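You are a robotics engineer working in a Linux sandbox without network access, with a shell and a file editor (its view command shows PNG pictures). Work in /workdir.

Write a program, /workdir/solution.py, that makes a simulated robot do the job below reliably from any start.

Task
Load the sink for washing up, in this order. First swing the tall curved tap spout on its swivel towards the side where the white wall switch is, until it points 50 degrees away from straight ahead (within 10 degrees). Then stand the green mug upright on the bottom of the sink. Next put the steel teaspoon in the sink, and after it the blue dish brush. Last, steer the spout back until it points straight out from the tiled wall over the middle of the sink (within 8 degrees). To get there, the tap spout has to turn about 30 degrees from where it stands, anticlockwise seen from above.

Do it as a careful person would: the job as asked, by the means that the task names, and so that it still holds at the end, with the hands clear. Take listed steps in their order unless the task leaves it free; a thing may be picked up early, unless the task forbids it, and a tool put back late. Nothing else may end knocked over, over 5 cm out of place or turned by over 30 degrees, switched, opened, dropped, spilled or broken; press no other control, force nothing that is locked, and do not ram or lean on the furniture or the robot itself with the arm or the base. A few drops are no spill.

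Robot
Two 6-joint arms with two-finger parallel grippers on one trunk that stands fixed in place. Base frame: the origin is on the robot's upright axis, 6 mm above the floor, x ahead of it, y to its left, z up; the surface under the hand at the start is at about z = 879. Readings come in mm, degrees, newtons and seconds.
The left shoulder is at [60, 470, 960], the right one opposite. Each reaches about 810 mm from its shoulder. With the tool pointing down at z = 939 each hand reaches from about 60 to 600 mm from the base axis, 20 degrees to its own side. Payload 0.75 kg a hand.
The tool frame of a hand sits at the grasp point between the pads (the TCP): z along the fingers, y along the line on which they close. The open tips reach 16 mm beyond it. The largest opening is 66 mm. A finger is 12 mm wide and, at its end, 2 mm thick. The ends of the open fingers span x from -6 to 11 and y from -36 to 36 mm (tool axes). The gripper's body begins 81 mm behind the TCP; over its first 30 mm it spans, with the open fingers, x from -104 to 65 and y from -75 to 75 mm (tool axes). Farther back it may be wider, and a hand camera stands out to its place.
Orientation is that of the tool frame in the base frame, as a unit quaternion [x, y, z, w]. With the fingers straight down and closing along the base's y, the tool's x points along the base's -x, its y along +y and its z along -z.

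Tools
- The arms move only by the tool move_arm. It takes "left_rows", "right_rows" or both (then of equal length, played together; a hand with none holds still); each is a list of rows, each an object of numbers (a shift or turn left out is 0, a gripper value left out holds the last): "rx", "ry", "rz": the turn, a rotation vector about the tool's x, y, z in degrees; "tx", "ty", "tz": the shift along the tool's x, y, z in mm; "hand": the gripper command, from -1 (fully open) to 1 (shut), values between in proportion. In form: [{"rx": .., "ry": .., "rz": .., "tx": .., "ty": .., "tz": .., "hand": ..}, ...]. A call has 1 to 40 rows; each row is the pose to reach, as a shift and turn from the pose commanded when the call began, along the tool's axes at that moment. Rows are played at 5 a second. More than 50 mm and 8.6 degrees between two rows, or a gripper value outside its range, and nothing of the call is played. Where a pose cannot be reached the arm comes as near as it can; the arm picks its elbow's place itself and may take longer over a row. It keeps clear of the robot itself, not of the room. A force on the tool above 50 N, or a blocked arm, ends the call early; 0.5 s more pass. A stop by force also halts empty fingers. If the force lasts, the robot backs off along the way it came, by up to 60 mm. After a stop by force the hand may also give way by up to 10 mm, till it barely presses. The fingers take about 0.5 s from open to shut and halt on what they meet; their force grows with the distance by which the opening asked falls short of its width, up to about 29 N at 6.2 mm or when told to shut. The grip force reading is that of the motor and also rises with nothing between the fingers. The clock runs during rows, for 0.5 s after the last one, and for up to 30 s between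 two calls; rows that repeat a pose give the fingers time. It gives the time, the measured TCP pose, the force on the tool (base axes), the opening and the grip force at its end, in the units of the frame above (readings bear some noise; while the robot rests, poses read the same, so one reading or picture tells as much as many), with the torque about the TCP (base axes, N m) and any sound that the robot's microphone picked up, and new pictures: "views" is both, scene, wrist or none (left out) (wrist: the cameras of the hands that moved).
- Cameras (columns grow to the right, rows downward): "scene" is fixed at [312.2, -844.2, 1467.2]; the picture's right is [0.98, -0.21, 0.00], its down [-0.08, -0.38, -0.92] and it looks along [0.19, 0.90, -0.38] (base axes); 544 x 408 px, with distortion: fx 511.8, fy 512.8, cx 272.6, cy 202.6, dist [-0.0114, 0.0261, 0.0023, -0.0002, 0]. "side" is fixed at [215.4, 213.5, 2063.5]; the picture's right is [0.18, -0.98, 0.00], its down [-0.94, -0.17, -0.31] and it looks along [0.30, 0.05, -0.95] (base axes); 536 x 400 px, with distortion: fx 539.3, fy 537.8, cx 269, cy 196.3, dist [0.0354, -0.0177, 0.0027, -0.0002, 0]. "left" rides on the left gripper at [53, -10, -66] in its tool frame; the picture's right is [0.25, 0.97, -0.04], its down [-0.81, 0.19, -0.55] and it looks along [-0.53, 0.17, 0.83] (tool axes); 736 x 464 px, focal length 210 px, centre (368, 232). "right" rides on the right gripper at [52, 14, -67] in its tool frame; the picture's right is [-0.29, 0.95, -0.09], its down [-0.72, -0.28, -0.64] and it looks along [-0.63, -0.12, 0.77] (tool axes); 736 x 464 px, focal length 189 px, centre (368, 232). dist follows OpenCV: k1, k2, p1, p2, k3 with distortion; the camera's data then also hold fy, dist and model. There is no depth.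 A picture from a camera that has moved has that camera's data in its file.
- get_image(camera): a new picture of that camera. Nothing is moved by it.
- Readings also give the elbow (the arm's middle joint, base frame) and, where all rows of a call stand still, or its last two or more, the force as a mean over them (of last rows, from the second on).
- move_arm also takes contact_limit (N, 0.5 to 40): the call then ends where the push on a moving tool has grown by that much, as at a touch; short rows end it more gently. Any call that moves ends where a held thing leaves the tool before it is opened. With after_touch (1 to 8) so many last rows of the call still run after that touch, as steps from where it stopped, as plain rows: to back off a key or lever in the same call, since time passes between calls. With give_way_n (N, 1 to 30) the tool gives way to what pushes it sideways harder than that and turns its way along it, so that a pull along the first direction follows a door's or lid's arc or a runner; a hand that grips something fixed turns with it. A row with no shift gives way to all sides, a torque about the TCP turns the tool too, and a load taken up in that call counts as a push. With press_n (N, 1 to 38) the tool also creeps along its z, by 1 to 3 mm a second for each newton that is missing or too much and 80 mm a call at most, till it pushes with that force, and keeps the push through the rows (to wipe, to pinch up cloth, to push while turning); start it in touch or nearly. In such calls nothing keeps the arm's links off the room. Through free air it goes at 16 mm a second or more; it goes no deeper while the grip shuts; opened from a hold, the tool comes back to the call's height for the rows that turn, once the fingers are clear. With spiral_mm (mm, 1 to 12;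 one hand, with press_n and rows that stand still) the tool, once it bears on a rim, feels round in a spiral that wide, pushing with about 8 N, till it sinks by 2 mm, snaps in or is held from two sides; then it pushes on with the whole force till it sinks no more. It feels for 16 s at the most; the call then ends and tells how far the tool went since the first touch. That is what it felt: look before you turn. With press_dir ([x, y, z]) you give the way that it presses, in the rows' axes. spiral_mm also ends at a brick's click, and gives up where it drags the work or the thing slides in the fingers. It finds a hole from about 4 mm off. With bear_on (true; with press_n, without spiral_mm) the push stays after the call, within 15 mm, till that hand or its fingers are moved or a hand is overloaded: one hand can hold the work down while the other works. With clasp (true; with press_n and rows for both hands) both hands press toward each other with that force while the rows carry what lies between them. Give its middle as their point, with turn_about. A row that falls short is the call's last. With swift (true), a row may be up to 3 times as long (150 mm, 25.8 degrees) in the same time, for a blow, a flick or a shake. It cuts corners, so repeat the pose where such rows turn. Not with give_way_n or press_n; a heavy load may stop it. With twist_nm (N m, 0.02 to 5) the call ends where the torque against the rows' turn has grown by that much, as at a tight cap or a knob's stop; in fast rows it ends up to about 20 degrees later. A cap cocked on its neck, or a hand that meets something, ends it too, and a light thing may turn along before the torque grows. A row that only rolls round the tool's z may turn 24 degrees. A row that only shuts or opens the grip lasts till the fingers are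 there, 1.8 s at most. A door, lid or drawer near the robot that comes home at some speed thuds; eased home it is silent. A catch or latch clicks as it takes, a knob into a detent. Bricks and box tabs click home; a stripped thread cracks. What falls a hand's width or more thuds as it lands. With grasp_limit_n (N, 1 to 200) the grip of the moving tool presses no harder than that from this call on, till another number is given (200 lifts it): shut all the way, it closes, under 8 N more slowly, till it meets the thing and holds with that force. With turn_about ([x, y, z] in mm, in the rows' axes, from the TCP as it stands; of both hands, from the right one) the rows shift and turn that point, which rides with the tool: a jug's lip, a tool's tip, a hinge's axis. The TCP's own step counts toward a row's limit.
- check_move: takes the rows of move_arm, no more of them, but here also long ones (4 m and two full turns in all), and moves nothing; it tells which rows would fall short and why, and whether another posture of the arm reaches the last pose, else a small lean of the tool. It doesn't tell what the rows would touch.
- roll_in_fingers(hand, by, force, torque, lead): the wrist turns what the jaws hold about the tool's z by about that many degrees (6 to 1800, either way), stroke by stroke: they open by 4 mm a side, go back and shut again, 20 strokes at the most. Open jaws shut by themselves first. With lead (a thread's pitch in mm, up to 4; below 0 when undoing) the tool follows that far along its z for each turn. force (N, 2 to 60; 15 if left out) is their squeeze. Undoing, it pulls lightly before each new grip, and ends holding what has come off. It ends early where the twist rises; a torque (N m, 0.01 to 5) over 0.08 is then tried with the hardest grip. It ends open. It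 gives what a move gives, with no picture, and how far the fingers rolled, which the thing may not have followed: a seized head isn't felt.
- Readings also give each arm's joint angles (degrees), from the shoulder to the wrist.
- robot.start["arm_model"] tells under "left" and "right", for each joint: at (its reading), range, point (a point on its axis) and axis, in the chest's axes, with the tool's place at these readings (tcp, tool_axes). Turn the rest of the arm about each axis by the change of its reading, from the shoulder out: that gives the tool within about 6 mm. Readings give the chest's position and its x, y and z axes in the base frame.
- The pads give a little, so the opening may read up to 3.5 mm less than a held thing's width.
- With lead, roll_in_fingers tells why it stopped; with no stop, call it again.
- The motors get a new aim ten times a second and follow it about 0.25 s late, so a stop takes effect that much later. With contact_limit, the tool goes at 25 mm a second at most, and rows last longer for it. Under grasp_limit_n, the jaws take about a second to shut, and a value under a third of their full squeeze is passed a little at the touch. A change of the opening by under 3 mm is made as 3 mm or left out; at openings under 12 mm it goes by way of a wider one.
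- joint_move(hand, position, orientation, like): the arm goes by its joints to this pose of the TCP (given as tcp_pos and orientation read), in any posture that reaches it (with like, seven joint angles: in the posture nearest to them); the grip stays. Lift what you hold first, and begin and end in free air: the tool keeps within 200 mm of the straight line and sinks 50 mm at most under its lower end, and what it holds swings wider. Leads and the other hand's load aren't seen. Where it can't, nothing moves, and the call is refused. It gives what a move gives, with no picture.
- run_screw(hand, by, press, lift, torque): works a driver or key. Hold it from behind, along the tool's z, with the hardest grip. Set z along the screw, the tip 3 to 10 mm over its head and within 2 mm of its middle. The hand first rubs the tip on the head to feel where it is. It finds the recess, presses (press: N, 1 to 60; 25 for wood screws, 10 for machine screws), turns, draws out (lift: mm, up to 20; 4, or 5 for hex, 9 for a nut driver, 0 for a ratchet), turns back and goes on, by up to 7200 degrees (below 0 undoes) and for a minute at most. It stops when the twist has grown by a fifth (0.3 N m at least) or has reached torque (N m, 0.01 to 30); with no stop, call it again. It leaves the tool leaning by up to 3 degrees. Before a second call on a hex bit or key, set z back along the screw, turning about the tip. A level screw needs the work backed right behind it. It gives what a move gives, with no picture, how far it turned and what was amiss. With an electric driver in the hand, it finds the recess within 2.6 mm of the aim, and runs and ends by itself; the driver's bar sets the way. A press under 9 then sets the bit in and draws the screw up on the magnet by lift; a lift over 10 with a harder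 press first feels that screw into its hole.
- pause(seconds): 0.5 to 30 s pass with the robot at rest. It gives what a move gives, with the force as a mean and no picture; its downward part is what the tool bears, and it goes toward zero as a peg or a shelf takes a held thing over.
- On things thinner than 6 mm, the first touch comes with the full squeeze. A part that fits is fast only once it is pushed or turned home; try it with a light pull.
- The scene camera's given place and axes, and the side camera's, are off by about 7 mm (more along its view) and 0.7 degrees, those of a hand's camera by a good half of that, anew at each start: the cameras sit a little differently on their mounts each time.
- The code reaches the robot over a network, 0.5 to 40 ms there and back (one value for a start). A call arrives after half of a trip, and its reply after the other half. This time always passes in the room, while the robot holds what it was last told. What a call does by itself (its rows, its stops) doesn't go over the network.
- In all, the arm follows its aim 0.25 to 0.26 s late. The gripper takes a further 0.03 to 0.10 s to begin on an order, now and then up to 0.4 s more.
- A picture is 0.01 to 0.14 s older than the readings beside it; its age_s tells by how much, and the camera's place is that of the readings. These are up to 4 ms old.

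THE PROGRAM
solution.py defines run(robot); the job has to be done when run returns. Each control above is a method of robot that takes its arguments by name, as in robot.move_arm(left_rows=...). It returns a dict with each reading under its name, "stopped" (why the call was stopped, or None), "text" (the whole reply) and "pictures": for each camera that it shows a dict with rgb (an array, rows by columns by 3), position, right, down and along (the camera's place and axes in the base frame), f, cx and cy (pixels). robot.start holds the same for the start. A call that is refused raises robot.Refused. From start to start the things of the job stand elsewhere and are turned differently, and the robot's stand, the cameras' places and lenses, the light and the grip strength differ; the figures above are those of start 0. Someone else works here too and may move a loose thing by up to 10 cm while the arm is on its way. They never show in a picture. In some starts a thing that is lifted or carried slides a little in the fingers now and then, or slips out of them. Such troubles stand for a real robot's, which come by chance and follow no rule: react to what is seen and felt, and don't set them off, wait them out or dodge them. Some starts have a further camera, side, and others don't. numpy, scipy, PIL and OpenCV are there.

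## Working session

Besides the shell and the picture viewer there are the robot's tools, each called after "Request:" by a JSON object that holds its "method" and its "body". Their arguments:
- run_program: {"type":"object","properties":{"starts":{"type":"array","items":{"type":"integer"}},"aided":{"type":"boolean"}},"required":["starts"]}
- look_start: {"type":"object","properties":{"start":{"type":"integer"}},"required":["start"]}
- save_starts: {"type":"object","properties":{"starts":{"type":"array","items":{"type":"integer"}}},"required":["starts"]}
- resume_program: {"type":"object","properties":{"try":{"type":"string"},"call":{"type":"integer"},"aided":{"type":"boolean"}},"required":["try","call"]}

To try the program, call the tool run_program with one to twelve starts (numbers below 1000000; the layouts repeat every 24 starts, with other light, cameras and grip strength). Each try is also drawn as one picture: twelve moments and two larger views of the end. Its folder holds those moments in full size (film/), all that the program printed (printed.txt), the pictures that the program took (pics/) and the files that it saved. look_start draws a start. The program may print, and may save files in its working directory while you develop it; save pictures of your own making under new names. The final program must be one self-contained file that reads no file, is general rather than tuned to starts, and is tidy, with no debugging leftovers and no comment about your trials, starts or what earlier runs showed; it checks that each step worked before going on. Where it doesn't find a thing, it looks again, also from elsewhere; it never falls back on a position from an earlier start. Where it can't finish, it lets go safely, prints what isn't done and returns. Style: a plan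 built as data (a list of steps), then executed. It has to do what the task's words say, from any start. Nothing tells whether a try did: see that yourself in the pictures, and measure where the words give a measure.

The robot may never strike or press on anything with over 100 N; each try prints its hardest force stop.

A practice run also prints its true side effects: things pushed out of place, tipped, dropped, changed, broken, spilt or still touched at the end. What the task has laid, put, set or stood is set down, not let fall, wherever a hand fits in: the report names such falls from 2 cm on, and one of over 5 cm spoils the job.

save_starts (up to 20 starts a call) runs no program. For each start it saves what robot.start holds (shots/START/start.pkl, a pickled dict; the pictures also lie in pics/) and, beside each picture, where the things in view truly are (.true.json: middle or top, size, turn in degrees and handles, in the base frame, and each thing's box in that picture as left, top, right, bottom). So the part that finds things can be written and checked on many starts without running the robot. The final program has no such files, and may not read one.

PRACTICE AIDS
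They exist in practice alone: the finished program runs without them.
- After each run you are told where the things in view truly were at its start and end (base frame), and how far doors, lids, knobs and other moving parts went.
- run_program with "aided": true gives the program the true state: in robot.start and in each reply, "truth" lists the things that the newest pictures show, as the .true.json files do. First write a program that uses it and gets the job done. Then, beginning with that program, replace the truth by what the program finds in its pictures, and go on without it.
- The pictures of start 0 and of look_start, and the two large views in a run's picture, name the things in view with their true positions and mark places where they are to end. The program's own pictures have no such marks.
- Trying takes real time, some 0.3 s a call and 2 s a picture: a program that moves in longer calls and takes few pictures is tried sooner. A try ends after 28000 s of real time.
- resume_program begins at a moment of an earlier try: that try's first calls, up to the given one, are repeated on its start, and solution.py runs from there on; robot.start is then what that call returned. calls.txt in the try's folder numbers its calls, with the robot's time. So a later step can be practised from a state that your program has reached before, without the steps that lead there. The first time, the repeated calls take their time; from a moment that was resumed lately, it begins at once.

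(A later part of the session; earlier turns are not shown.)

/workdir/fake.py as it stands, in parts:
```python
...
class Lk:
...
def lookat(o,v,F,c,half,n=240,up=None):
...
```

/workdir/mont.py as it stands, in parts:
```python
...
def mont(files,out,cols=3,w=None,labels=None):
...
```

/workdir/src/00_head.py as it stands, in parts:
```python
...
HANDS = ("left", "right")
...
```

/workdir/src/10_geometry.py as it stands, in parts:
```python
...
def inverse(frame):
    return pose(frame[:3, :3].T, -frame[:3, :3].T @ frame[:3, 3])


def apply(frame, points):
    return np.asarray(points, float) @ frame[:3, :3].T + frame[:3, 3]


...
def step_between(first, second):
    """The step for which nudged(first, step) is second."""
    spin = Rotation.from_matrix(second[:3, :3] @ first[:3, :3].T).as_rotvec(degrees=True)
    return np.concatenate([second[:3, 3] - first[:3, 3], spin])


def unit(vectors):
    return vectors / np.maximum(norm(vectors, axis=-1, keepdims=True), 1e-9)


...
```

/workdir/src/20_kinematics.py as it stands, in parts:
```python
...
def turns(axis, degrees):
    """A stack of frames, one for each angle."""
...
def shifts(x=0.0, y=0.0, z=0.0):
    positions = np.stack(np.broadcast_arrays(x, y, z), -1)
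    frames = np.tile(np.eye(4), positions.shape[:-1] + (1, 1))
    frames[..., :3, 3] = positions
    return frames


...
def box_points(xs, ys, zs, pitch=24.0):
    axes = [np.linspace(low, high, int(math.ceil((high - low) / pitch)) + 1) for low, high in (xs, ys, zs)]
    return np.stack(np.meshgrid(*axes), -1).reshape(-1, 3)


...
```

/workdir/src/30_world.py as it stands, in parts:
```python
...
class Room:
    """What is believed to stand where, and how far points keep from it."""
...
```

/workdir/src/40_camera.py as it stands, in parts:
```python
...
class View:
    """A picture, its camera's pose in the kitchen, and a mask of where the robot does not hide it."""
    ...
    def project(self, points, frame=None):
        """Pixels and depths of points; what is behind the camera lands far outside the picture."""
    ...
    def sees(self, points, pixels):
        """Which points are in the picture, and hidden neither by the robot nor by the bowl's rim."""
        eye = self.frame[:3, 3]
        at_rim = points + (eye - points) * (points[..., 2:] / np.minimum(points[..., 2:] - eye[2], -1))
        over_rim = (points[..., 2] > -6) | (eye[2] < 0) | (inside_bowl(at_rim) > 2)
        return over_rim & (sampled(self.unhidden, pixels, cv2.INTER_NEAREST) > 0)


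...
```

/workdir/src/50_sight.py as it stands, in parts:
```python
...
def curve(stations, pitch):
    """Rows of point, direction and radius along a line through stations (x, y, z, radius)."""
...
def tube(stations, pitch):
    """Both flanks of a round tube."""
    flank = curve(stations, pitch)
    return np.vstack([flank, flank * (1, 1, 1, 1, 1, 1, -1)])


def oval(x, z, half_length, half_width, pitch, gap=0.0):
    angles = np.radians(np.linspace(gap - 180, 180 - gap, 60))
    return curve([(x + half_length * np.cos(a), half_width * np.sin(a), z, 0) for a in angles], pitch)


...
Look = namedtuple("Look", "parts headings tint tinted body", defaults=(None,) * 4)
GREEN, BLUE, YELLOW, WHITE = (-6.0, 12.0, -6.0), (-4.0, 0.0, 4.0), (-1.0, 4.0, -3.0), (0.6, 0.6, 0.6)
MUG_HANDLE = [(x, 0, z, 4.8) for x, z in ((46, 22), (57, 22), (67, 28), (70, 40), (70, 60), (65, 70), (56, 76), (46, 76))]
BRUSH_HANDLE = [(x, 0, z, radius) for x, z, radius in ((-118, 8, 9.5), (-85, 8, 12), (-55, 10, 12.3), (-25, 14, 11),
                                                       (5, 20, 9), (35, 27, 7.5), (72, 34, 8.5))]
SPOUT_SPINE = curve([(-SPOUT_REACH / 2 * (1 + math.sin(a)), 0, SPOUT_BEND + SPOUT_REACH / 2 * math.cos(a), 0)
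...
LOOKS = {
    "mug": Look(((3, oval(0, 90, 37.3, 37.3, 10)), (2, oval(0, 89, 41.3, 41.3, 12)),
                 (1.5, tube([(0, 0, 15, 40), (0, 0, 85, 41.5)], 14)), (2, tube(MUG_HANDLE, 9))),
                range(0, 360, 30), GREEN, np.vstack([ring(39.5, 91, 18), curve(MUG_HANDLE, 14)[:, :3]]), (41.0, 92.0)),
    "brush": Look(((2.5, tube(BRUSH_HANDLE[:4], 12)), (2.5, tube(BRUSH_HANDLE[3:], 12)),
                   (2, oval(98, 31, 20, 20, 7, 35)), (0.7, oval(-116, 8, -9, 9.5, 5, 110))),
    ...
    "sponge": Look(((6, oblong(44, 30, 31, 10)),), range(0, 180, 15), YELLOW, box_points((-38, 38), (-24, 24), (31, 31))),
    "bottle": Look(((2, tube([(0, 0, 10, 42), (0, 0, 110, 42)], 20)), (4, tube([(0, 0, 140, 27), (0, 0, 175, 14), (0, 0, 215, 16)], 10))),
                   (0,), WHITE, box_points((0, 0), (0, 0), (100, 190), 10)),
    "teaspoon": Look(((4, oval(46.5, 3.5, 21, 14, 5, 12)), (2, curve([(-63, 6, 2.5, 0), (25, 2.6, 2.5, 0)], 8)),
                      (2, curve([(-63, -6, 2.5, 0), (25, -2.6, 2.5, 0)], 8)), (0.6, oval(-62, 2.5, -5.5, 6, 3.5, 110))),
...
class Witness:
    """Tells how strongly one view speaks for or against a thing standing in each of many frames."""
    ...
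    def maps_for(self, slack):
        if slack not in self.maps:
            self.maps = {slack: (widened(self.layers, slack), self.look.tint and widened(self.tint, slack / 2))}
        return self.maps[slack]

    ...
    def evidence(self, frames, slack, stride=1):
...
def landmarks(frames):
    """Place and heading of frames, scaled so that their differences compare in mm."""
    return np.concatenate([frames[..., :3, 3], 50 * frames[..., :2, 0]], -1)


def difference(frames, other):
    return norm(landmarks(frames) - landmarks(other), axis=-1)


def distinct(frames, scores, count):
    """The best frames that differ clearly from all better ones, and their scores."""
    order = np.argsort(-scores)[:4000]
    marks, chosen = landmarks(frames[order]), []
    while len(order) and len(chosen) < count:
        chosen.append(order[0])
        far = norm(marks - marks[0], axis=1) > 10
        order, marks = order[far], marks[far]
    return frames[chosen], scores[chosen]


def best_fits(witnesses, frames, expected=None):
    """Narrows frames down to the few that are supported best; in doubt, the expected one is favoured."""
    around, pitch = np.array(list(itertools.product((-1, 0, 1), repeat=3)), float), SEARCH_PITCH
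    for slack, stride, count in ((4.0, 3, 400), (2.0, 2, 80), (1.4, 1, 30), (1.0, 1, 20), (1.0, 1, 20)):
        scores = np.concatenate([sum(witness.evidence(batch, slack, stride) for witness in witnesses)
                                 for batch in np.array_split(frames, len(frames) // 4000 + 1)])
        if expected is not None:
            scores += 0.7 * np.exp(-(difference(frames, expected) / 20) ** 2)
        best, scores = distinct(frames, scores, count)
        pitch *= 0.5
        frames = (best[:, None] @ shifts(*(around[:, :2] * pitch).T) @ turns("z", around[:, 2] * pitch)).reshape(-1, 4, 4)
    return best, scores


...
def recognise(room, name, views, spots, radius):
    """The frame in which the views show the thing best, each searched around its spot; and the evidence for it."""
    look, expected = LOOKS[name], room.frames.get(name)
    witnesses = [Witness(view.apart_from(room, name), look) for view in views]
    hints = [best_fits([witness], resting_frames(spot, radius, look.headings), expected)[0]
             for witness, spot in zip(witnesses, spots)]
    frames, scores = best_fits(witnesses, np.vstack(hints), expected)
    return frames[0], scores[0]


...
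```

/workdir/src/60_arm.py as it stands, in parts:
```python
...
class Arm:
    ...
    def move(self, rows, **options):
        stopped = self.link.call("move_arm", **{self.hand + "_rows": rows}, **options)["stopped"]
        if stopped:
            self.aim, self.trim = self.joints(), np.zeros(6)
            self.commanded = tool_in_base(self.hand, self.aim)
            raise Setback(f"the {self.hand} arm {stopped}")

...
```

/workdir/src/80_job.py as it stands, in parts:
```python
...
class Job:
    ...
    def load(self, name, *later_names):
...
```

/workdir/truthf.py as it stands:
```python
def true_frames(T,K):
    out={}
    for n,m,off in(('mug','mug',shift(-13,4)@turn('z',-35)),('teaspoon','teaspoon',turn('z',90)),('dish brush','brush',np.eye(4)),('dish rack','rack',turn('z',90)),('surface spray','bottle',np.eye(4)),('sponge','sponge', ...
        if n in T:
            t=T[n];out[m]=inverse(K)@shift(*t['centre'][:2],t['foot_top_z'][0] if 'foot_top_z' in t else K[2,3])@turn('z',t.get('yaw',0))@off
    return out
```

```bash
cd /workdir && sed -n '/^12[0-9] /,/^19[0-9] /p' runs/014_start55/dbg.txt | cut -c1-150; cat > vis.py <<'E'
from fake import *
def loadrun(run):
    log=pickle.load(open(f'runs/{run}/log.pkl','rb'));calls=pickle.load(open(f'runs/{run}/calls.pkl','rb'))
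    def view(i,frame):
        rd=[r for n,k,r in log[:i] if n!='get_image'][-1];(c,p),=log[i][2]['pictures'].items()
        v=View(c,p,Lk(rd));v.frame=frame;v.rgb=p['rgb'];v.index=i;return v
    return log,calls,view
def draw(v,name,frames,scale=2):
    im=cv2.resize(np.ascontiguousarray(v.rgb[...,::-1]),None,fx=scale,fy=scale,interpolation=cv2.INTER_CUBIC)
    for F,col in zip(frames,((0,255,0),(255,0,255))):
        eye=apply(inverse(F),v.frame[:3,3])
        for w,r in LOOKS[name].parts:
            n=unit(np.cross(r[:,3:6],r[:,:3]-eye));P=apply(F,r[:,:3]+n*r[:,6:]);px=v.project(P)[0]
            for p,s in zip(px,v.sees(P,px)):cv2.circle(im,tuple((p*scale+.5).astype(int)),1,col if s else (0,0,255),-1)
    return im
if __name__=='__main__':
    ims=[];lab=[]
    for a in sys.argv[1:]:
        run,i,name=a.split(':');log,calls,view=loadrun(run)
        c=[c for c in calls if c['name']==name and int(i) in dict(c['views'])][0];v=view(int(i),dict(c['views'])[int(i)])
        ims.append(draw(v,name,[c['F'][name],c['out'][0]])[:720,236:1236]);lab.append(a)
    mont(ims,'v/m.jpg',min(3,len(ims)) if len(ims)!=4 else 2,w=min(1800,900*len(ims)) if len(ims)!=4 else 1500,labels=lab)
E
python3 vis.py 014_start54:66:teaspoon 014_start55:45:mug 014_start55:72:mug 014_start52:63:mug 014_start52:59:mug 014_start52:145:brush
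```

```text
121 t281 touch_down left 45 tcp [ -0.8 301.1  17.6] err [0. 0. 0.] w 40.0
124 t287 rise left 28 tcp [ -0.5 304.7  43.1] err [-0.6  1.5 -1.2] w 7.0
127 t295 touch_down left 60 tcp [-266.3    7.4   18. ] err [0. 0. 0.] w 6.7
128 t296 open_to left 24.0 tcp [-266.3    7.4   18. ] err [0. 0. 0.] w 23.8
131 t301 open_to left 66.0 tcp [-266.5    7.2   83.7] err [-0.1 -0.2  5.7] w 65.8
135 t312 see teaspoon ['r135:242'] (-266,3,0|99) ev 5.2 err [ 0.2 -0.5  0.  -0.2] 0.4s
137 t318 see teaspoon ['r135:242', 'r137:377'] (-266,3,0|99) ev 7.4 err [ 0.2 -0.5  0.  -0.2] 0.9s
137 t318 plan teaspoon right (-70,-76,-170|44) lean 5 cost 0.4 1.0s
139 t322 see teaspoon ['r139:162'] (-266,4,0|100) ev 3.8 err [-0.3  0.6  0.   0.4] 0.3s
140 t324 open_to right 40.0 tcp [-269.6    9.3   81.9] err [-1.   2.   0.7] w 39.7
142 t326 see teaspoon ['r142:116'] (-266,5,0|98) ev 2.7 err [ 0.4  1.3  0.  -0.7] 0.4s
144 t329 touch_down right 45 tcp [-266.     3.5   14.9] err [0. 0. 0.] w 40.0
146 t335 >> stopped in row 5 (right hand): the held thing left the tool; the commanded pose is now the measured one
147 t336 open_to right 66.0 tcp [-265.2    4.4   43.2] err [ 0.3 -0.2  0. ] w 65.8
149 t343 see teaspoon ['r149:249'] (-267,2,0|102) ev 4.4 err [-0.1 -0.8  0.   0.2] 0.4s
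151 t348 see teaspoon ['r149:250', 'r151:385'] (-267,1,0|102) ev 5.7 err [ 0.1 -1.9  0.   0.2] 0.9s
151 t348 plan teaspoon right (-68,-93,-170|48) lean 10 cost 0.5 1.0s
154 t353 see teaspoon ['r154:161'] (-267,4,0|102) ev 3.0 err [-0.3  0.9  0.   0.2] 0.3s
155 t355 open_to right 40.0 tcp [-267.2    8.2   79.6] err [ 1.4  0.3 -1.1] w 39.7
157 t357 see teaspoon ['r157:121'] (-267,5,0|101) ev 3.5 err [-0.3  2.1  0.  -0.9] 0.3s
160 t362 touch_down right 45 tcp [-263.8    2.8   14.2] err [0. 0. 0.] w 40.0
162 t367 >> stopped in row 6 (right hand): the held thing left the tool; the commanded pose is now the measured one
163 t369 open_to right 66.0 tcp [-264.1    6.    50.6] err [ 0.2  0.3 -0. ] w 65.8
165 t375 see teaspoon ['r165:251'] (-264,-1,0|99) ev 4.3 err [-0.  -1.3  0.  -0.2] 0.5s
167 t380 see teaspoon ['r165:251', 'r167:386'] (-264,0,0|99) ev 5.4 err [-0.3  0.4  0.  -0.2] 0.9s
167 t380 plan teaspoon right (-68,-104,-170|50) lean 4 cost 0.5 1.0s
170 t386 see teaspoon ['r170:160'] (-264,1,0|100) ev 3.6 err [-0.1  1.   0.   0.4] 0.4s
171 t387 open_to right 40.0 tcp [-266.6    6.9   79.8] err [ 0.5  0.  -1.3] w 40.0
173 t389 see teaspoon ['r173:115'] (-264,2,0|98) ev 3.1 err [-0.1  2.1  0.  -0.7] 0.4s
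175 t393 touch_down right 45 tcp [-263.6    3.6   14.6] err [0. 0. 0.] w 40.3
178 t398 rise right 28 tcp [-261.3    5.    47. ] err [2.8 0.9 4.5] w 7.0
182 t408 touch_down right 60 tcp [ -68.5 -103.2 -155.9] err [0. 0. 0.] w 6.7
183 t410 open_to right 24.0 tcp [ -68.5 -103.2 -155.9] err [0. 0. 0.] w 23.8
186 t414 open_to right 66.0 tcp [ -68.7 -103.5  -91.5] err [-0.2 -0.3  4.4] w 65.5
187 t414 see teaspoon ['r187:156'] (-73,-108,-170|50) ev 2.7 err [ 0.5 -0.9  0.  -0.1] 0.4s
189 t422 see brush ['r189:237'] (-42,-353,0|29) ev 5.7 err [-0.2 -1.5  0.  -0.1] 0.6s
191 t427 see brush ['r189:238', 'r191:376'] (-44,-355,0|29) ev 11.0 err [-2.2 -2.7  0.  -0.1] 1.2s
```

View /workdir/v/m.jpg

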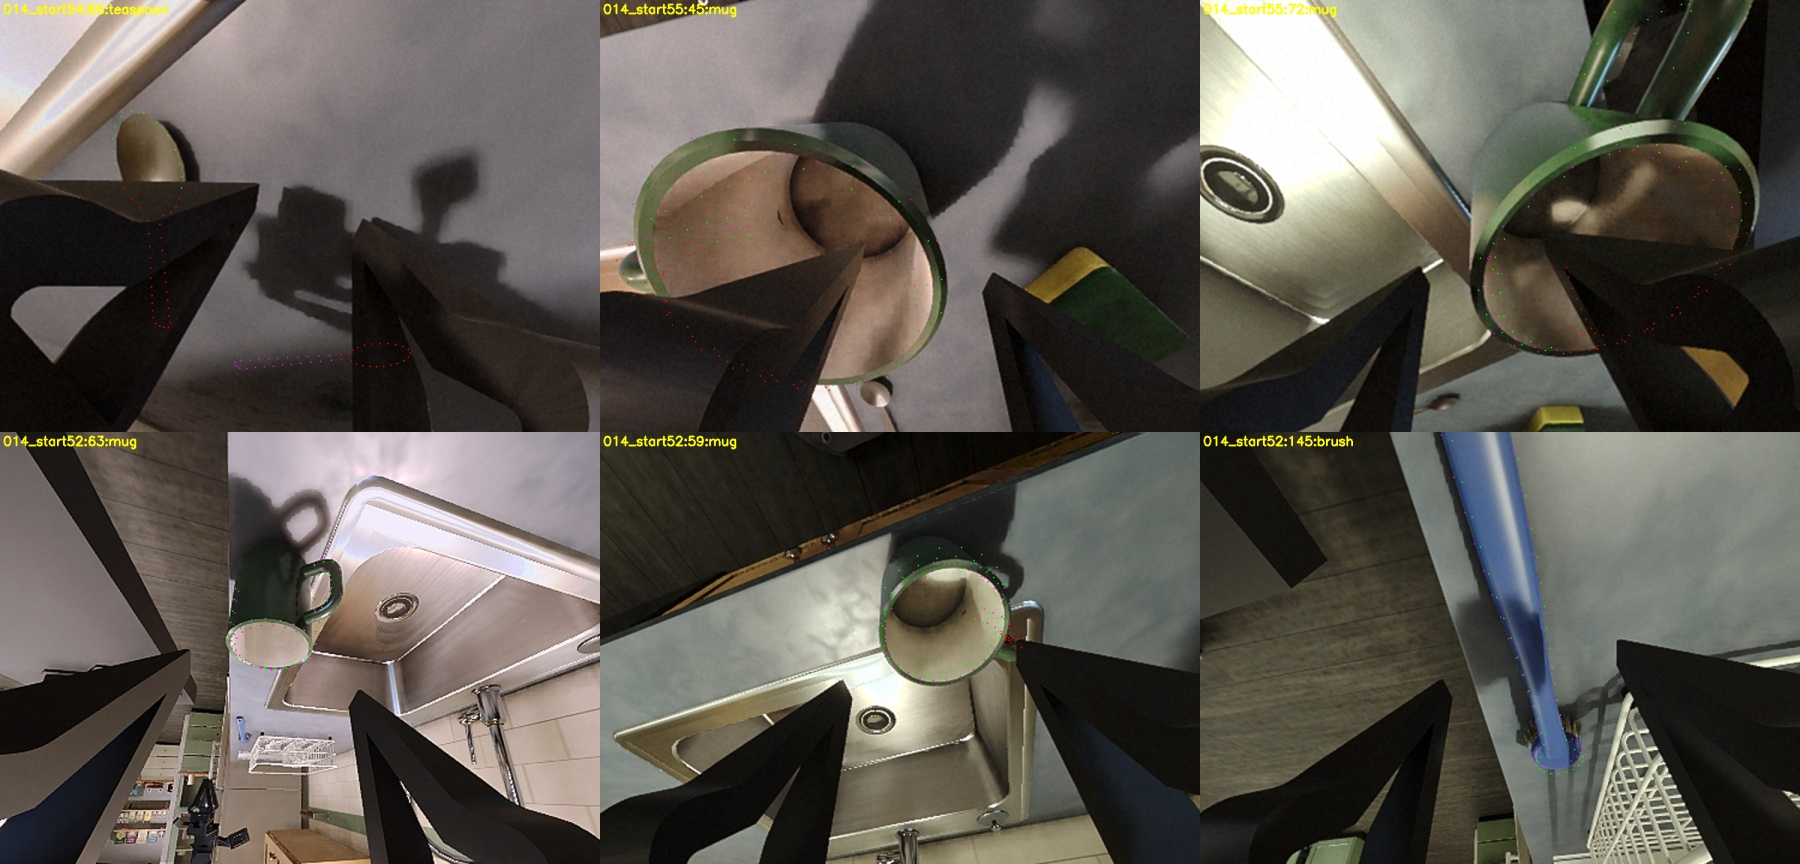

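```bash
cd /workdir && cat > t.py <<'E'
from vis import *
for run in sorted(glob.glob('runs/01[24]*/log.pkl')):
    log=pickle.load(open(run,'rb'));o=run[5:-8]+': '
    for i,(n,k,r) in enumerate(log):
        for h in HANDS:
            if n=='move_arm' and len(k.get(h+'_rows',[]))==9 and 'press_n' in k:
                p=log[i-1][2];o+=f" {i}{h[0]} w{r[h+'_gripper_width']} f{r[h+'_grasp_force']} d{np.subtract(r[h+'_tcp_pos'],p[h+'_tcp_pos'])} -> {log[i+1][2][h+'_gripper_width']} |"
    print(o)
E
python3 t.py
cat > t2.py <<'E'
from vis import *
name=sys.argv[1];R=[]
for run in sorted(glob.glob('runs/01[24]*/log.pkl')):
    log,calls,view=loadrun(run[5:-8]);done=set()
    for c in calls:
        if c['name']!=name or len(c['views'])>3:continue
        i,fr=c['views'][-1];v=view(i,fr);F=c['out'][0]
        if norm(step_between(F,c['F'][name]))>12:continue
        L=LOOKS[name];r=[norm(F[:3,3]-fr[:3,3])]
        w=Witness(v,L);F=best_fits([w],F[None])[0][0]
        for p in L.parts:w.look=L._replace(parts=(p,),tint=None);r.append(w.evidence(F[None],1.0)[0]/p[0])
        w.look=L._replace(parts=());r.append(w.evidence(F[None],1.0)[0]/3);R.append(r)
R=np.array(R);np.set_printoptions(precision=2)
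for lo,hi in((0,185),(185,235),(235,290),(290,500)):
    Q=R[(R[:,0]>lo)&(R[:,0]<=hi)];print(lo,hi,len(Q),'min',Q[:,1:].min(0),'med',np.median(Q[:,1:],0))
E
python3 t2.py mug
```

```text
012_start48:  65l w6.8 f33.1 d[ 2.3 -1.6  0.1] -> 6.8 |
012_start49:  110l w7.3 f28.4 d[-0.8 -0.2 -0.2] -> 7.3 | 134r w7.3 f28.2 d[-4.5  2.5 -0.3] -> 7.3 |
014_start51: 
014_start52:  102l w7.4 f32.9 d[-1.  -4.1  0.1] -> 7.4 | 127r w7.4 f33.1 d[-2.3  1.5 -0.8] -> 7.4 |
014_start53:  104l w7.8 f33.2 d[ 1.3 -2.1 -0.9] -> 7.8 | 131r w7.8 f32.6 d[-3.1 -0.5 -0.6] -> 7.8 |
014_start54:  83l w7.4 f33.0 d[ 1.8  0.1 -0.2] -> 7.4 | 107r w8.0 f33.4 d[ 5.1 -1.2 -0.4] -> 8.0 |
014_start55:  122l w7.0 f32.6 d[ 1.5  1.9 -0.1] -> 7.0 | 145r w7.2 f33.4 d[-1.3  0.4 -0.3] -> 0.0 | 161r w7.5 f32.7 d[-4.2 -0.3 -0.3] -> 0.0 | 176r w7.0 f32.9 d[-0.2  1.  -0.6] -> 7.0 |
014_start57:  115l w7.3 f32.8 d[1.  2.7 0.2] -> 7.3 | 140r w7.6 f32.7 d[-2.8  0.2 -0.6] -> 7.6 |
014_start58:  97l w7.4 f23.3 d[-0.4  2.   0. ] -> 7.4 | 126r w7.8 f23.2 d[ 2.9 -0.9 -0.2] -> 7.8 |
014_start59:  91l w6.8 f27.0 d[ 0.9 -1.8 -0.6] -> 6.8 | 115r w7.5 f26.6 d[ 3.7  0.5 -0.6] -> 7.5 |
014_start61:  109l w7.1 f32.5 d[-0.1 -1.8 -0.4] -> 7.1 | 135r w7.1 f32.8 d[-2.8  0.9 -0.2] -> 7.1 |
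014_start62:  67l w6.3 f33.5 d[-0.7  1.  -0.1] -> 6.3 | 89l w7.2 f32.8 d[ 3.3 -1.9 -0.5] -> 7.2 |
0 185 14 min [ 0.07 -0.09  0.   -0.11  0.16] med [0.23 0.17 0.   0.   0.3 ]
185 235 50 min [ 0.18  0.1   0.   -0.33  0.08] med [0.4  0.33 0.   0.   0.39]
235 290 20 min [ 0.31  0.08  0.   -0.32  0.41] med [0.5  0.45 0.   0.12 0.55]
290 500 22 min [ 0.23  0.22  0.   -0.4   0.38] med [0.52 0.43 0.24 0.05 0.48]
```

```bash
cd /workdir && cat > t.py <<'E'
from vis import *
ims=[];lab=[]
for run in sorted(glob.glob('runs/01[24]*/log.pkl')):
    log,calls,view=loadrun(run[5:-8])
    for c in calls:
        if c['name']!='mug' or len(c['views'])>3:continue
        i,fr=c['views'][-1];F=c['F']['mug'].copy();F[:2,3]=c['out'][0][:2,3]
        e=apply(inverse(F),fr[:3,3])
        if norm(step_between(F,c['F']['mug']))>12 or abs(e[1])<0.5*(e[2]-50) or e[0]<-80:continue
        v=view(i,fr);o={'pic':{'rgb':v.rgb}}
        im,m,to=lookat(o,v,F,(15,0,50),(75,75),420)
        im=np.clip((im/255.)**0.6*255,0,255).astype(np.uint8)
        for w,r in LOOKS['mug'].parts:
            n=unit(np.cross(r[:,3:6],r[:,:3]-e))
            for p in to(apply(F,r[:,:3]+n*r[:,6:])):cv2.circle(im,tuple(p.astype(int)),2,(0,0,255),-1)
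        ims.append(im);lab.append(f'{run[14:-8]}:{i}')
mont(ims[:12],'v/m.jpg',4,labels=lab)
E
python3 t.py
```

```text
(no output)
```

View /workdir/v/m.jpg

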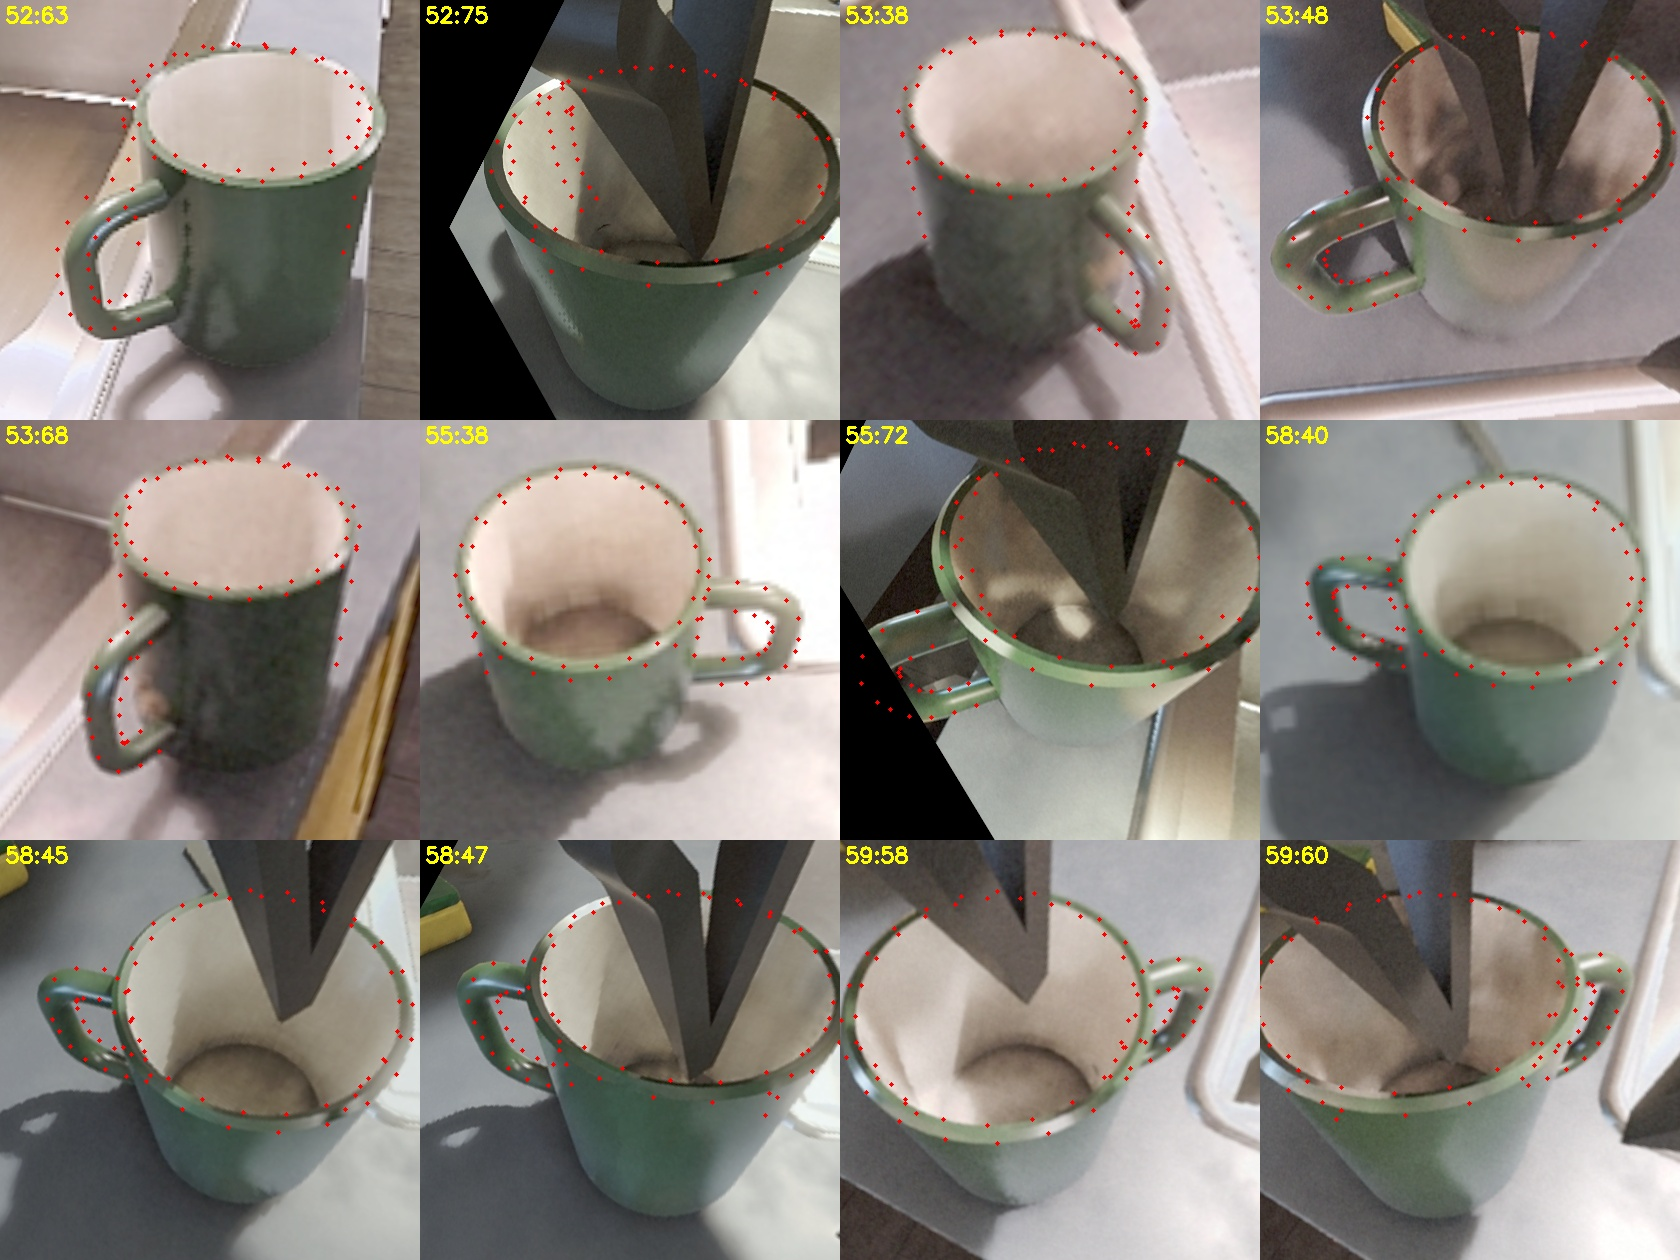

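```bash
cd /workdir && cat > fitshape.py <<'E'
from vis import *
name=sys.argv[1];S=[]
for run in sorted(glob.glob('runs/01[24]*/log.pkl')):
    log,calls,view=loadrun(run[5:-8])
    for c in calls:
        if c['name']!=name or len(c['views'])>3:continue
        i,fr=c['views'][-1];F=c['F'][name].copy();F[:3,3]=c['out'][0][:3,3]
        if norm(step_between(F,c['F'][name]))>10 or norm(F[:3,3]-fr[:3,3])<(185 if name=='mug' else 140):continue
        v=view(i,fr);w=Witness(v,LOOKS[name]._replace(tint=None));w.maps_for(1.0);w.layers=None;v.colour=v.rgb=None;S.append((w,F))
print(len(S))
g=np.array(list(itertools.product(np.arange(-2,2.1,1),np.arange(-2,2.1,1),(-3,0,3) if name=='mug' else (-.7,0,.7))));A=shifts(g[:,0],g[:,1])@turns('z',g[:,2])
if name=='mug':
    p=np.array([90,37.3,89,41.3,5.4, 22,60,22,71,28,74,40,74,60,69,71,58,77,77.])
    def mk(p):
        H=[(x,0,z,p[4]) for x,z in [(46,p[5]),*p[6:18].reshape(-1,2),(46,p[18])]]
        return ((3,oval(0,p[0],p[1],p[1],10)),(2,oval(0,p[2],p[3],p[3],12)),(2,tube(H,9)))
elif name=='brush':
    p=np.array([8,9.5,8,12,10,12.3,14,11,20,9,27,7.5,34,8.5,98,31,20,-116,8,9.5])
    def mk(p):
        H=[(x,0,*q) for x,q in zip((-118,-85,-55,-25,5,35,72),p[:14].reshape(-1,2))]
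        return ((2.5,tube(H[:4],12)),(2.5,tube(H[3:],12)),(2,oval(p[14],p[15],p[16],p[16],7,35)),(0.7,oval(p[17],p[18],-9,p[19],5,110)))
else:
    p=np.array([46.5,3.5,21,14,6,2.6,2.5,2.5,-62])
    def mk(p):
        return ((4,oval(*p[:4],5,12)),(2,curve([(-63,p[4],p[6],0),(25,p[5],p[7],0)],8)),(2,curve([(-63,-p[4],p[6],0),(25,-p[5],p[7],0)],8)),(0.6,oval(p[8],p[6],-5.5,p[4],3.5,110)))
def sc(p):
    L=LOOKS[name]._replace(parts=mk(p),tint=None);t=0
    for w,F in S:w.look=L;t+=w.evidence(F@A,1.0).max()
    return t/len(S)
b=sc(p);print(b)
for st in(2,1,0.5):
    for k in range(len(p)):
        for d in(st,-st):
            q=p.copy();q[k]+=d;s=sc(q)
            if s>b+0.004:p,b=q,s;break
    print(round(b,2),p)
E
(python3 fitshape.py mug > o1.txt; python3 fitshape.py teaspoon >> o1.txt) & python3 fitshape.py brush; wait; cat o1.txt
```

```text
52
2.9119880616263236
3.0 [   6.     9.5    8.    12.    10.    12.3   14.    11.    22.     9.    29.     7.5   34.    10.5   98.    31.    20.  -116.     8.     9.5]
3.04 [   6.     9.5    7.    12.    10.    12.3   14.    11.    22.     9.    29.     7.5   33.     9.5   98.    31.    20.  -116.     8.     9.5]
3.06 [   6.    10.     7.    12.    10.    12.3   14.5   11.    22.     9.    29.     7.5   33.     9.5   98.    31.    20.  -116.     8.     9.5]
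95
1.8414402165367796
1.96 [90.  37.3 89.  41.3  3.4 22.  60.  22.  71.  28.  74.  40.  74.  60.  69.  71.  58.  77.  79. ]
1.96 [90.  37.3 89.  41.3  3.4 22.  61.  22.  71.  28.  74.  40.  74.  60.  69.  71.  58.  77.  79. ]
1.97 [90.  37.3 89.5 41.3  3.4 22.  61.  22.  71.  28.  74.  40.  74.  60.  69.  71.  58.  77.  79. ]
89
3.614190563101949
3.61 [ 46.5   3.5  21.   14.    6.    2.6   2.5   2.5 -62. ]
3.63 [ 46.5   4.5  21.   14.    6.    2.6   2.5   1.5 -62. ]
3.64 [ 46.5   5.   21.   14.    6.    2.6   2.5   1.5 -62. ]
```

```bash
cd /workdir && python3 - <<'E'
p='/workdir/src/50_sight.py';s=open(p).read()
s=s.replace('((46, 22), (57, 22), (67, 28), (70, 40), (70, 60), (65, 70), (56, 76), (46, 76))','((46, 22), (61, 22), (71, 28), (74, 40), (74, 60), (69, 71), (58, 77), (46, 78))')
s=s.replace('''((-118, 8, 9.5), (-85, 8, 12), (-55, 10, 12.3), (-25, 14, 11),
                                                       (5, 20, 9), (35, 27, 7.5), (72, 34, 8.5))''','''((-118, 7, 10), (-85, 7, 12), (-55, 10, 12.3), (-25, 14.5, 11),
                                                       (5, 22, 9), (35, 29, 7.5), (72, 33, 9.5))''')
s=s.replace('''(2, oval(0, 89, 41.3, 41.3, 12)),
                 (1.5, tube([(0, 0, 15, 40), (0, 0, 85, 41.5)], 14)), (2, tube(MUG_HANDLE, 9))),''','''(3, oval(0, 89.5, 41.3, 41.3, 12)), (2, tube(MUG_HANDLE, 9))),''').replace('((3, oval(0, 90, 37.3','((4, oval(0, 90, 37.3')
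s=s.replace('''    frames, scores = best_fits(witnesses, np.vstack(hints), expected)
    return frames[0], scores[0]
''','''    frames = best_fits(witnesses, np.vstack(hints), expected)
    nearby = (shifts(*box_points((-4, 4), (-4, 4), (0, 0), 2).T)[:, None] @ frames).reshape(-1, 4, 4)
    scores = sum(witness.evidence(nearby, 1.0).reshape(-1, len(frames)).max(0) for witness in witnesses)
    best = np.argmax(scores + favour(frames, expected))
    return frames[best], scores[best]
''').replace('look.headings), expected)[0]','look.headings), expected)')
s=s.replace('''        if expected is not None:
            scores += 0.7 * np.exp(-(difference(frames, expected) / 20) ** 2)
        best, scores = distinct(frames, scores, count)
''','''        best = distinct(frames, scores + favour(frames, expected), count)
''').replace('''    return best, scores
''','''    return best
''').replace('''    return frames[chosen], scores[chosen]''','''    return frames[chosen]''').replace('from all better ones, and their scores.','from all better ones.')
s=s.replace('''def difference(frames, other):
    return norm(landmarks(frames) - landmarks(other), axis=-1)
''','''def favour(frames, expected):
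    """The benefit of the doubt, given to frames near the expected one."""
    return 0.0 if expected is None else 0.7 * np.exp(-(norm(landmarks(frames) - landmarks(expected), axis=1) / 20) ** 2)
''').replace('supported best; in doubt, the expected one is favoured.','supported best.').replace('def best_fits(witnesses, frames, expected=None)','def best_fits(witnesses, frames, expected)')
open(p,'w').write(s)
E
cat > t.py <<'E'
from vis import *
ims=[];lab=[]
for run in sorted(glob.glob('runs/01[24]*/log.pkl')):
    log,calls,view=loadrun(run[5:-8])
    for c in calls:
        if c['name']!='bottle' or 'bottle' not in c['F']:continue
        for i,fr in c['views'][-2:]:
            v=view(i,fr);F=c['F']['bottle'];im,m,to=lookat({'pic':{'rgb':v.rgb}},v,F,(0,0,135),(110,165),150)
            im=np.clip((im/255.)**0.7*255,0,255).astype(np.uint8)
            for p in to(apply(F,[(0,0,z) for z in(0,50,100,150,200,250)]+[(50,0,250)])):cv2.circle(im,tuple(p.astype(int)),1,(0,0,255),-1)
            ims.append(im);lab.append(f'{run[14:-8]}:{i}')
mont(ims,'v/m.jpg',11,labels=lab)
E
python3 t.py
```

```text
(no output)
```

View /workdir/v/m.jpg

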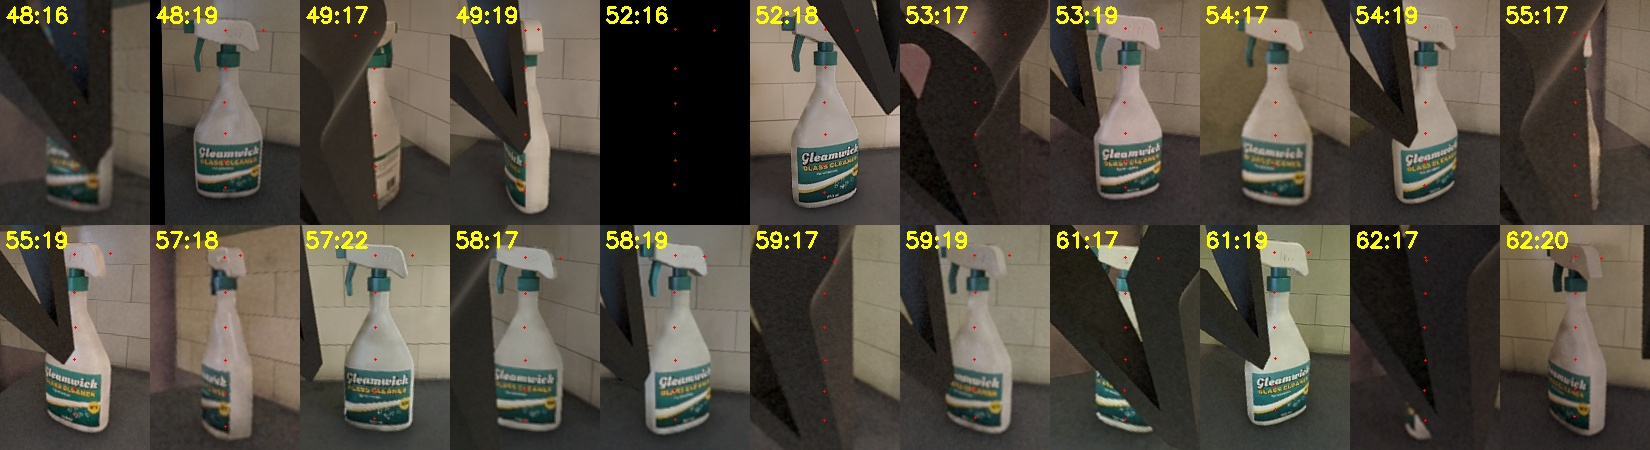

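```bash
cd /workdir && python3 - <<'E'
p='/workdir/src/50_sight.py';s=open(p).read()
a=s.index('    "bottle": Look');b=s.index('    "teaspoon": Look')
s=s[:a]+'''    "bottle": Look(((3, oval(0, 3, 48, 26, 12)), (2, oval(0, 92, 50, 27, 12)), (2, tube([(0, 0, 198, 18), (0, 0, 222, 18)], 6)),
                    *((1.5, curve([(49 * side, 0, 10, 0), (50 * side, 0, 118, 0), (15 * side, 0, 182, 0)], 16)) for side in (1, -1))),
                   range(0, 180, 15), TEAL, np.array([(0, 0, z) for z in (45, 55, 65, 200, 206, 212)]), (25.0, 120.0)),
'''+s[b:]
s=s.replace('GREEN, BLUE, YELLOW, WHITE = (-6.0, 12.0, -6.0), (-4.0, 0.0, 4.0), (-1.0, 4.0, -3.0), (0.6, 0.6, 0.6)','GREEN, BLUE, YELLOW, TEAL, WHITE = (-6, 12, -6), (-4, 0, 4), (-1, 4, -3), (-3, 2, 1), (0.6, 0.6, 0.6)')
open(p,'w').write(s)
E
cat > redo.py <<'E'
"""redo.py pattern name kind(survey|find|glance): reruns the logged recognise calls with src; prints true / false evidence"""
from vis import *
pat,name,kind=sys.argv[1:4];R=[]
_rf=resting_frames
for run in sorted(glob.glob(f'runs/{pat}/log.pkl')):
    log,calls,view=loadrun(run[5:-8])
    for c in calls:
        k='glance' if c['radius']==120 else 'survey' if c['radius']==240 else 'find%d'%len(c['views'])
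        if c['name']!=name or k!=kind or name not in c['F']:continue
        room=Room();room.frames=c['frames'];V=[view(*x) for x in c['views']];F=c['F'][name]
        resting_frames=_rf;f,e=recognise(room,name,V,c['spots'],c['radius'])
        def resting_frames(*a):
            G=_rf(*a);return G[norm(G[:,:2,3]-F[:2,3],axis=1)>(100 if kind=='glance' else 150)]
        try:g,e2=recognise(room,name,V,c['spots'],c['radius'])
        except Exception:g,e2=f,-9
        d=step_between(F,f);R.append((int(run[14:-8]),c['views'][-1][0],norm(d[:3]),d[5],e,e2,*g[:3,3]))
R=np.array(R);print(name,kind,len(R),'err',np.percentile(R[:,2],[50,90,100]),'true',np.percentile(R[:,4],[0,10,50]),'false',np.percentile(R[:,5],[50,90,100]))
print(R[np.argsort(R[:,4]-R[:,5])[:3]])
E
(for n in bottle sponge rack; do python3 redo.py '01[24]*' $n survey; done > o1.txt) & for n in mug teaspoon brush; do python3 redo.py '01[24]*' $n find2; done; wait; cat o1.txt
```

```text
mug find2 21 err [2.1 3.3 4.8] true [6.8 7.6 9.3] false [ 9.3 10.8 11.1]
[[  48.    34.     0.6    1.1    8.5    8.5 -175.4  367.7    0. ]
 [  49.    38.     3.3   -2.5    9.5    9.5 -264.3  361.4    0. ]
 [  49.    62.     2.1    0.    10.    10.  -272.5  179.6    0. ]]
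teaspoon find2 28 err [   1.5    3.5 1038. ] true [0.7 5.9 6.7] false [6.7 8.2 9.6]
[[  48.    56.     1.3    0.1    7.6    7.6   30.6  357.8    0. ]
 [  49.    85.   918.8  -98.7    1.4    1.4 -105.  -538.3    0. ]
 [  49.    90.  1038.   -99.9    0.7    0.7   61.1 -640.     0. ]]
brush find2 14 err [3.2 4.6 7.1] true [ 8.7  9.2 10.3] false [10.3 10.8 11.3]
[[  48.    84.     2.8   -0.2    9.     9.   -97.2 -349.7    0. ]
 [  48.    92.     3.9    0.8   10.2   10.2 -155.5 -357.5    0. ]
 [  49.   149.     3.4    0.6    9.5    9.5 -175.7 -358.7    0. ]]
bottle survey 11 err [ 7.4 15.3 17.3] true [0.5 0.7 2.1] false [2.1 3.  3. ]
[[  48.    19.     6.3 -170.4    1.1    1.1  115.3  774.2    0. ]
 [  49.    19.     9.1 -153.7    1.1    1.1  121.8  770.5    0. ]
 [  52.    18.     4.2 -168.7    3.     3.   154.6  759.9    0. ]]
sponge survey 11 err [  3.1   8.3 374.1] true [1.5 4.9 7.3] false [ 7.3  9.9 10.5]
[[  48.    19.     4.2   89.8    5.3    5.3 -235.7  521.7    0. ]
 [  49.    19.     1.5   54.8    7.     7.  -207.8  521.4    0. ]
 [  52.    18.     1.6  103.7    7.3    7.3 -250.1  472.9    0. ]]
rack survey 11 err [ 3.4  9.  13.3] true [3.  3.3 4.8] false [4.8 5.5 5.7]
[[  48.    19.     2.8   -1.4    3.     3.    -7.7 -724.4    0. ]
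 [  49.    19.     0.8 -179.8    5.2    5.2  -19.5 -724.2    0. ]
 [  52.    18.     9.  -179.6    4.8    4.8  -51.7 -714.9    0. ]]
```

```bash
cd /workdir && python3 - <<'E'
s=open('redo.py').read()
s=s.replace('from vis import *','from vis import *\nimport fake').replace('        resting_frames=_rf;','        fake.resting_frames=_rf;').replace('        try:g,e2','        fake.resting_frames=resting_frames\n        try:g,e2')
open('redo.py','w').write(s)
E
(for n in bottle sponge rack mug teaspoon; do python3 redo.py '01[24]*' $n survey; done > o1.txt) & for n in mug teaspoon brush; do python3 redo.py '01[24]*' $n find2;python3 redo.py '01[24]*' $n find1; done; wait; cat o1.txt
```

```text
mug find2 21 err [2.1 3.3 4.8] true [6.8 7.6 9.3] false [0.2 0.6 0.7]
[[  59.    40.     2.4    6.4    6.8    0.3 -182.6  500.4    0. ]
 [  52.    63.     1.2    3.5    7.4    0.6 -282.7  361.9    0. ]
 [  59.    53.     2.1   -0.5    7.6    0.6 -192.8  497.9    0. ]]
mug find1 21 err [2.5 5.1 5.5] true [3.5 4.  5.1] false [0.2 0.3 0.9]
[[  59.    51.     1.9  -27.     3.5    0.3 -187.4  170.6    0. ]
 [  57.    39.     4.5   -1.8    4.     0.2 -235.3  561.3    0. ]
 [  52.    35.     3.7   -1.1    4.     0.2 -223.8  481.7    0. ]]
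teaspoon find2 28 err [   1.5    3.5 1038. ] true [0.7 5.9 6.7] false [0.9 2.2 3.4]
[[  49.    85.   918.8  -98.7    1.4    1.4 -105.  -538.3    0. ]
 [  49.    90.  1038.   -99.9    0.7    0.7   61.1 -640.     0. ]
 [  59.    82.     1.    -1.1    6.5    3.4  292.3  346.6    0. ]]
teaspoon find1 28 err [  1.5   4.2 946.8] true [1.4 3.4 4.2] false [1.3 2.  2.6]
[[  49.    83.   946.8   70.     2.2    2.2 -101.5 -566.3    0. ]
 [  49.    87.   855.8   78.5    1.4    1.4  -22.8 -468.8    0. ]
 [  52.    91.     1.9    0.5    3.4    2.2   34.2  259.2    0. ]]
brush find2 14 err [3.2 4.6 7.1] true [ 8.7  9.2 10.3] false [1.  1.5 1.7]
[[  48.    84.     2.8   -0.2    9.     1.5 -275.2 -372.1    0. ]
 [  62.   107.     3.     0.     8.7    1.1  -15.3 -568.4    0. ]
 [  53.   161.     3.3   -1.     9.8    1.7 -213.8 -289.4    0. ]]
brush find1 14 err [ 3.6  5.2 11.1] true [4.5 4.8 5.2] false [1.2 1.7 2. ]
[[  62.   103.     1.     1.3    4.5    1.7   97.  -535.8    0. ]
 [  48.    90.     4.1    0.3    5.3    2.   -27.2 -535.5    0. ]
 [  58.   139.     4.2    0.3    4.8    1.5   22.  -446.9    0. ]]
bottle survey 11 err [ 7.4 15.3 17.3] true [0.5 0.7 2.1] false [0.4 0.7 0.9]
[[  48.    19.     6.3 -170.4    1.1    0.9 -243.6 -606.4    0. ]
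 [  49.    19.     9.1 -153.7    1.1    0.7 -304.9  310.4    0. ]
 [  55.    19.    17.3 -169.2    0.5    0.1 -219.9  304.3    0. ]]
sponge survey 11 err [  3.1   8.3 374.1] true [1.5 4.9 7.3] false [1.5 2.4 3. ]
[[ 54.   19.  374.1  28.6   1.5   1.5  89.2 761.4   0. ]
 [ 48.   19.    4.2  89.8   5.3   2.  118.6 781.1   0. ]
 [ 52.   18.    1.6 103.7   7.3   3.  158.2 758.    0. ]]
rack survey 11 err [ 3.4  9.  13.3] true [3.  3.3 4.8] false [1.1 2.1 2.2]
[[  48.    19.     2.8   -1.4    3.     2.2  -71.6 -390.9    0. ]
 [  62.    20.    13.3  179.1    3.3    0.8 -203.9 -756.1    0. ]
 [  54.    19.     4.1    0.4    4.6    2.1 -106.3 -309.6    0. ]]
mug survey 11 err [3.9 4.9 6.5] true [3.2 3.6 5.6] false [0.6 2.  2.1]
[[  52.    18.     1.     0.5    3.2    2.1   94.7  764.9    0. ]
 [  59.    19.     2.9    0.2    3.9    2.    96.2  742.1    0. ]
 [  49.    19.     3.9 -151.4    3.6    0.3  160.8  835.4    0. ]]
teaspoon survey 11 err [2.7 4.3 4.5] true [4.1 4.7 8.2] false [3.2 4.2 5.2]
[[  49.    19.     2.7    1.4    4.1    3.2  103.4  258.9    0. ]
 [  52.    18.     3.9   -0.6    4.7    3.4  -13.6 -576.3    0. ]
 [  59.    19.     4.5   -6.6    5.2    2.7   27.7 -265.     0. ]]
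```

```bash
cd /workdir && grep -h "see spout" runs/014*/dbg.txt | awk '{printf "%.1f/%s ", $5-$9, $7}'; cat > t.py <<'E'
from vis import *
ims=[]
for run,i in(('014_start52',165),('014_start58',23),('014_start59',23),('014_start55',23)):
    log,calls,view=loadrun(run);(c,p),=log[i][2]['pictures'].items();ims.append(np.ascontiguousarray(p['rgb'][...,::-1]))
mont(ims,'v/m.jpg',2)
E
python3 t.py
```

```text
1.0/0.46 0.5/0.48 0.1/0.47 -2.9/0.35 0.1/0.43 0.5/0.42 -1.0/0.54 0.8/0.45 0.2/0.38 -0.3/0.50 -0.2/0.62 1.2/0.50 0.5/0.53 0.2/0.55 0.2/0.58 -0.4/0.62 -0.2/0.33 0.8/0.43 -0.4/0.42 -0.1/0.52 0.4/0.58 -0.5/0.57 -0.5/0.67 -0.5/0.56 0.9/0.60 0.7/0.45 0.0/0.47 -4.8/0.36 0.0/0.56 0.8/0.41 0.0/0.38 0.0/0.54 -0.8/0.56 -4.2/0.30 0.0/0.50 1.0/0.40 -0.4/0.41 0.2/0.55 -0.7/0.62 -0.5/0.53 -0.5/0.64 0.5/0.46 0.2/0.40 -0.4/0.60 -0.7/0.52 -0.2/0.55 0.0/0.63 0.8/0.61 0.8/0.62 -0.1/0.57 
```

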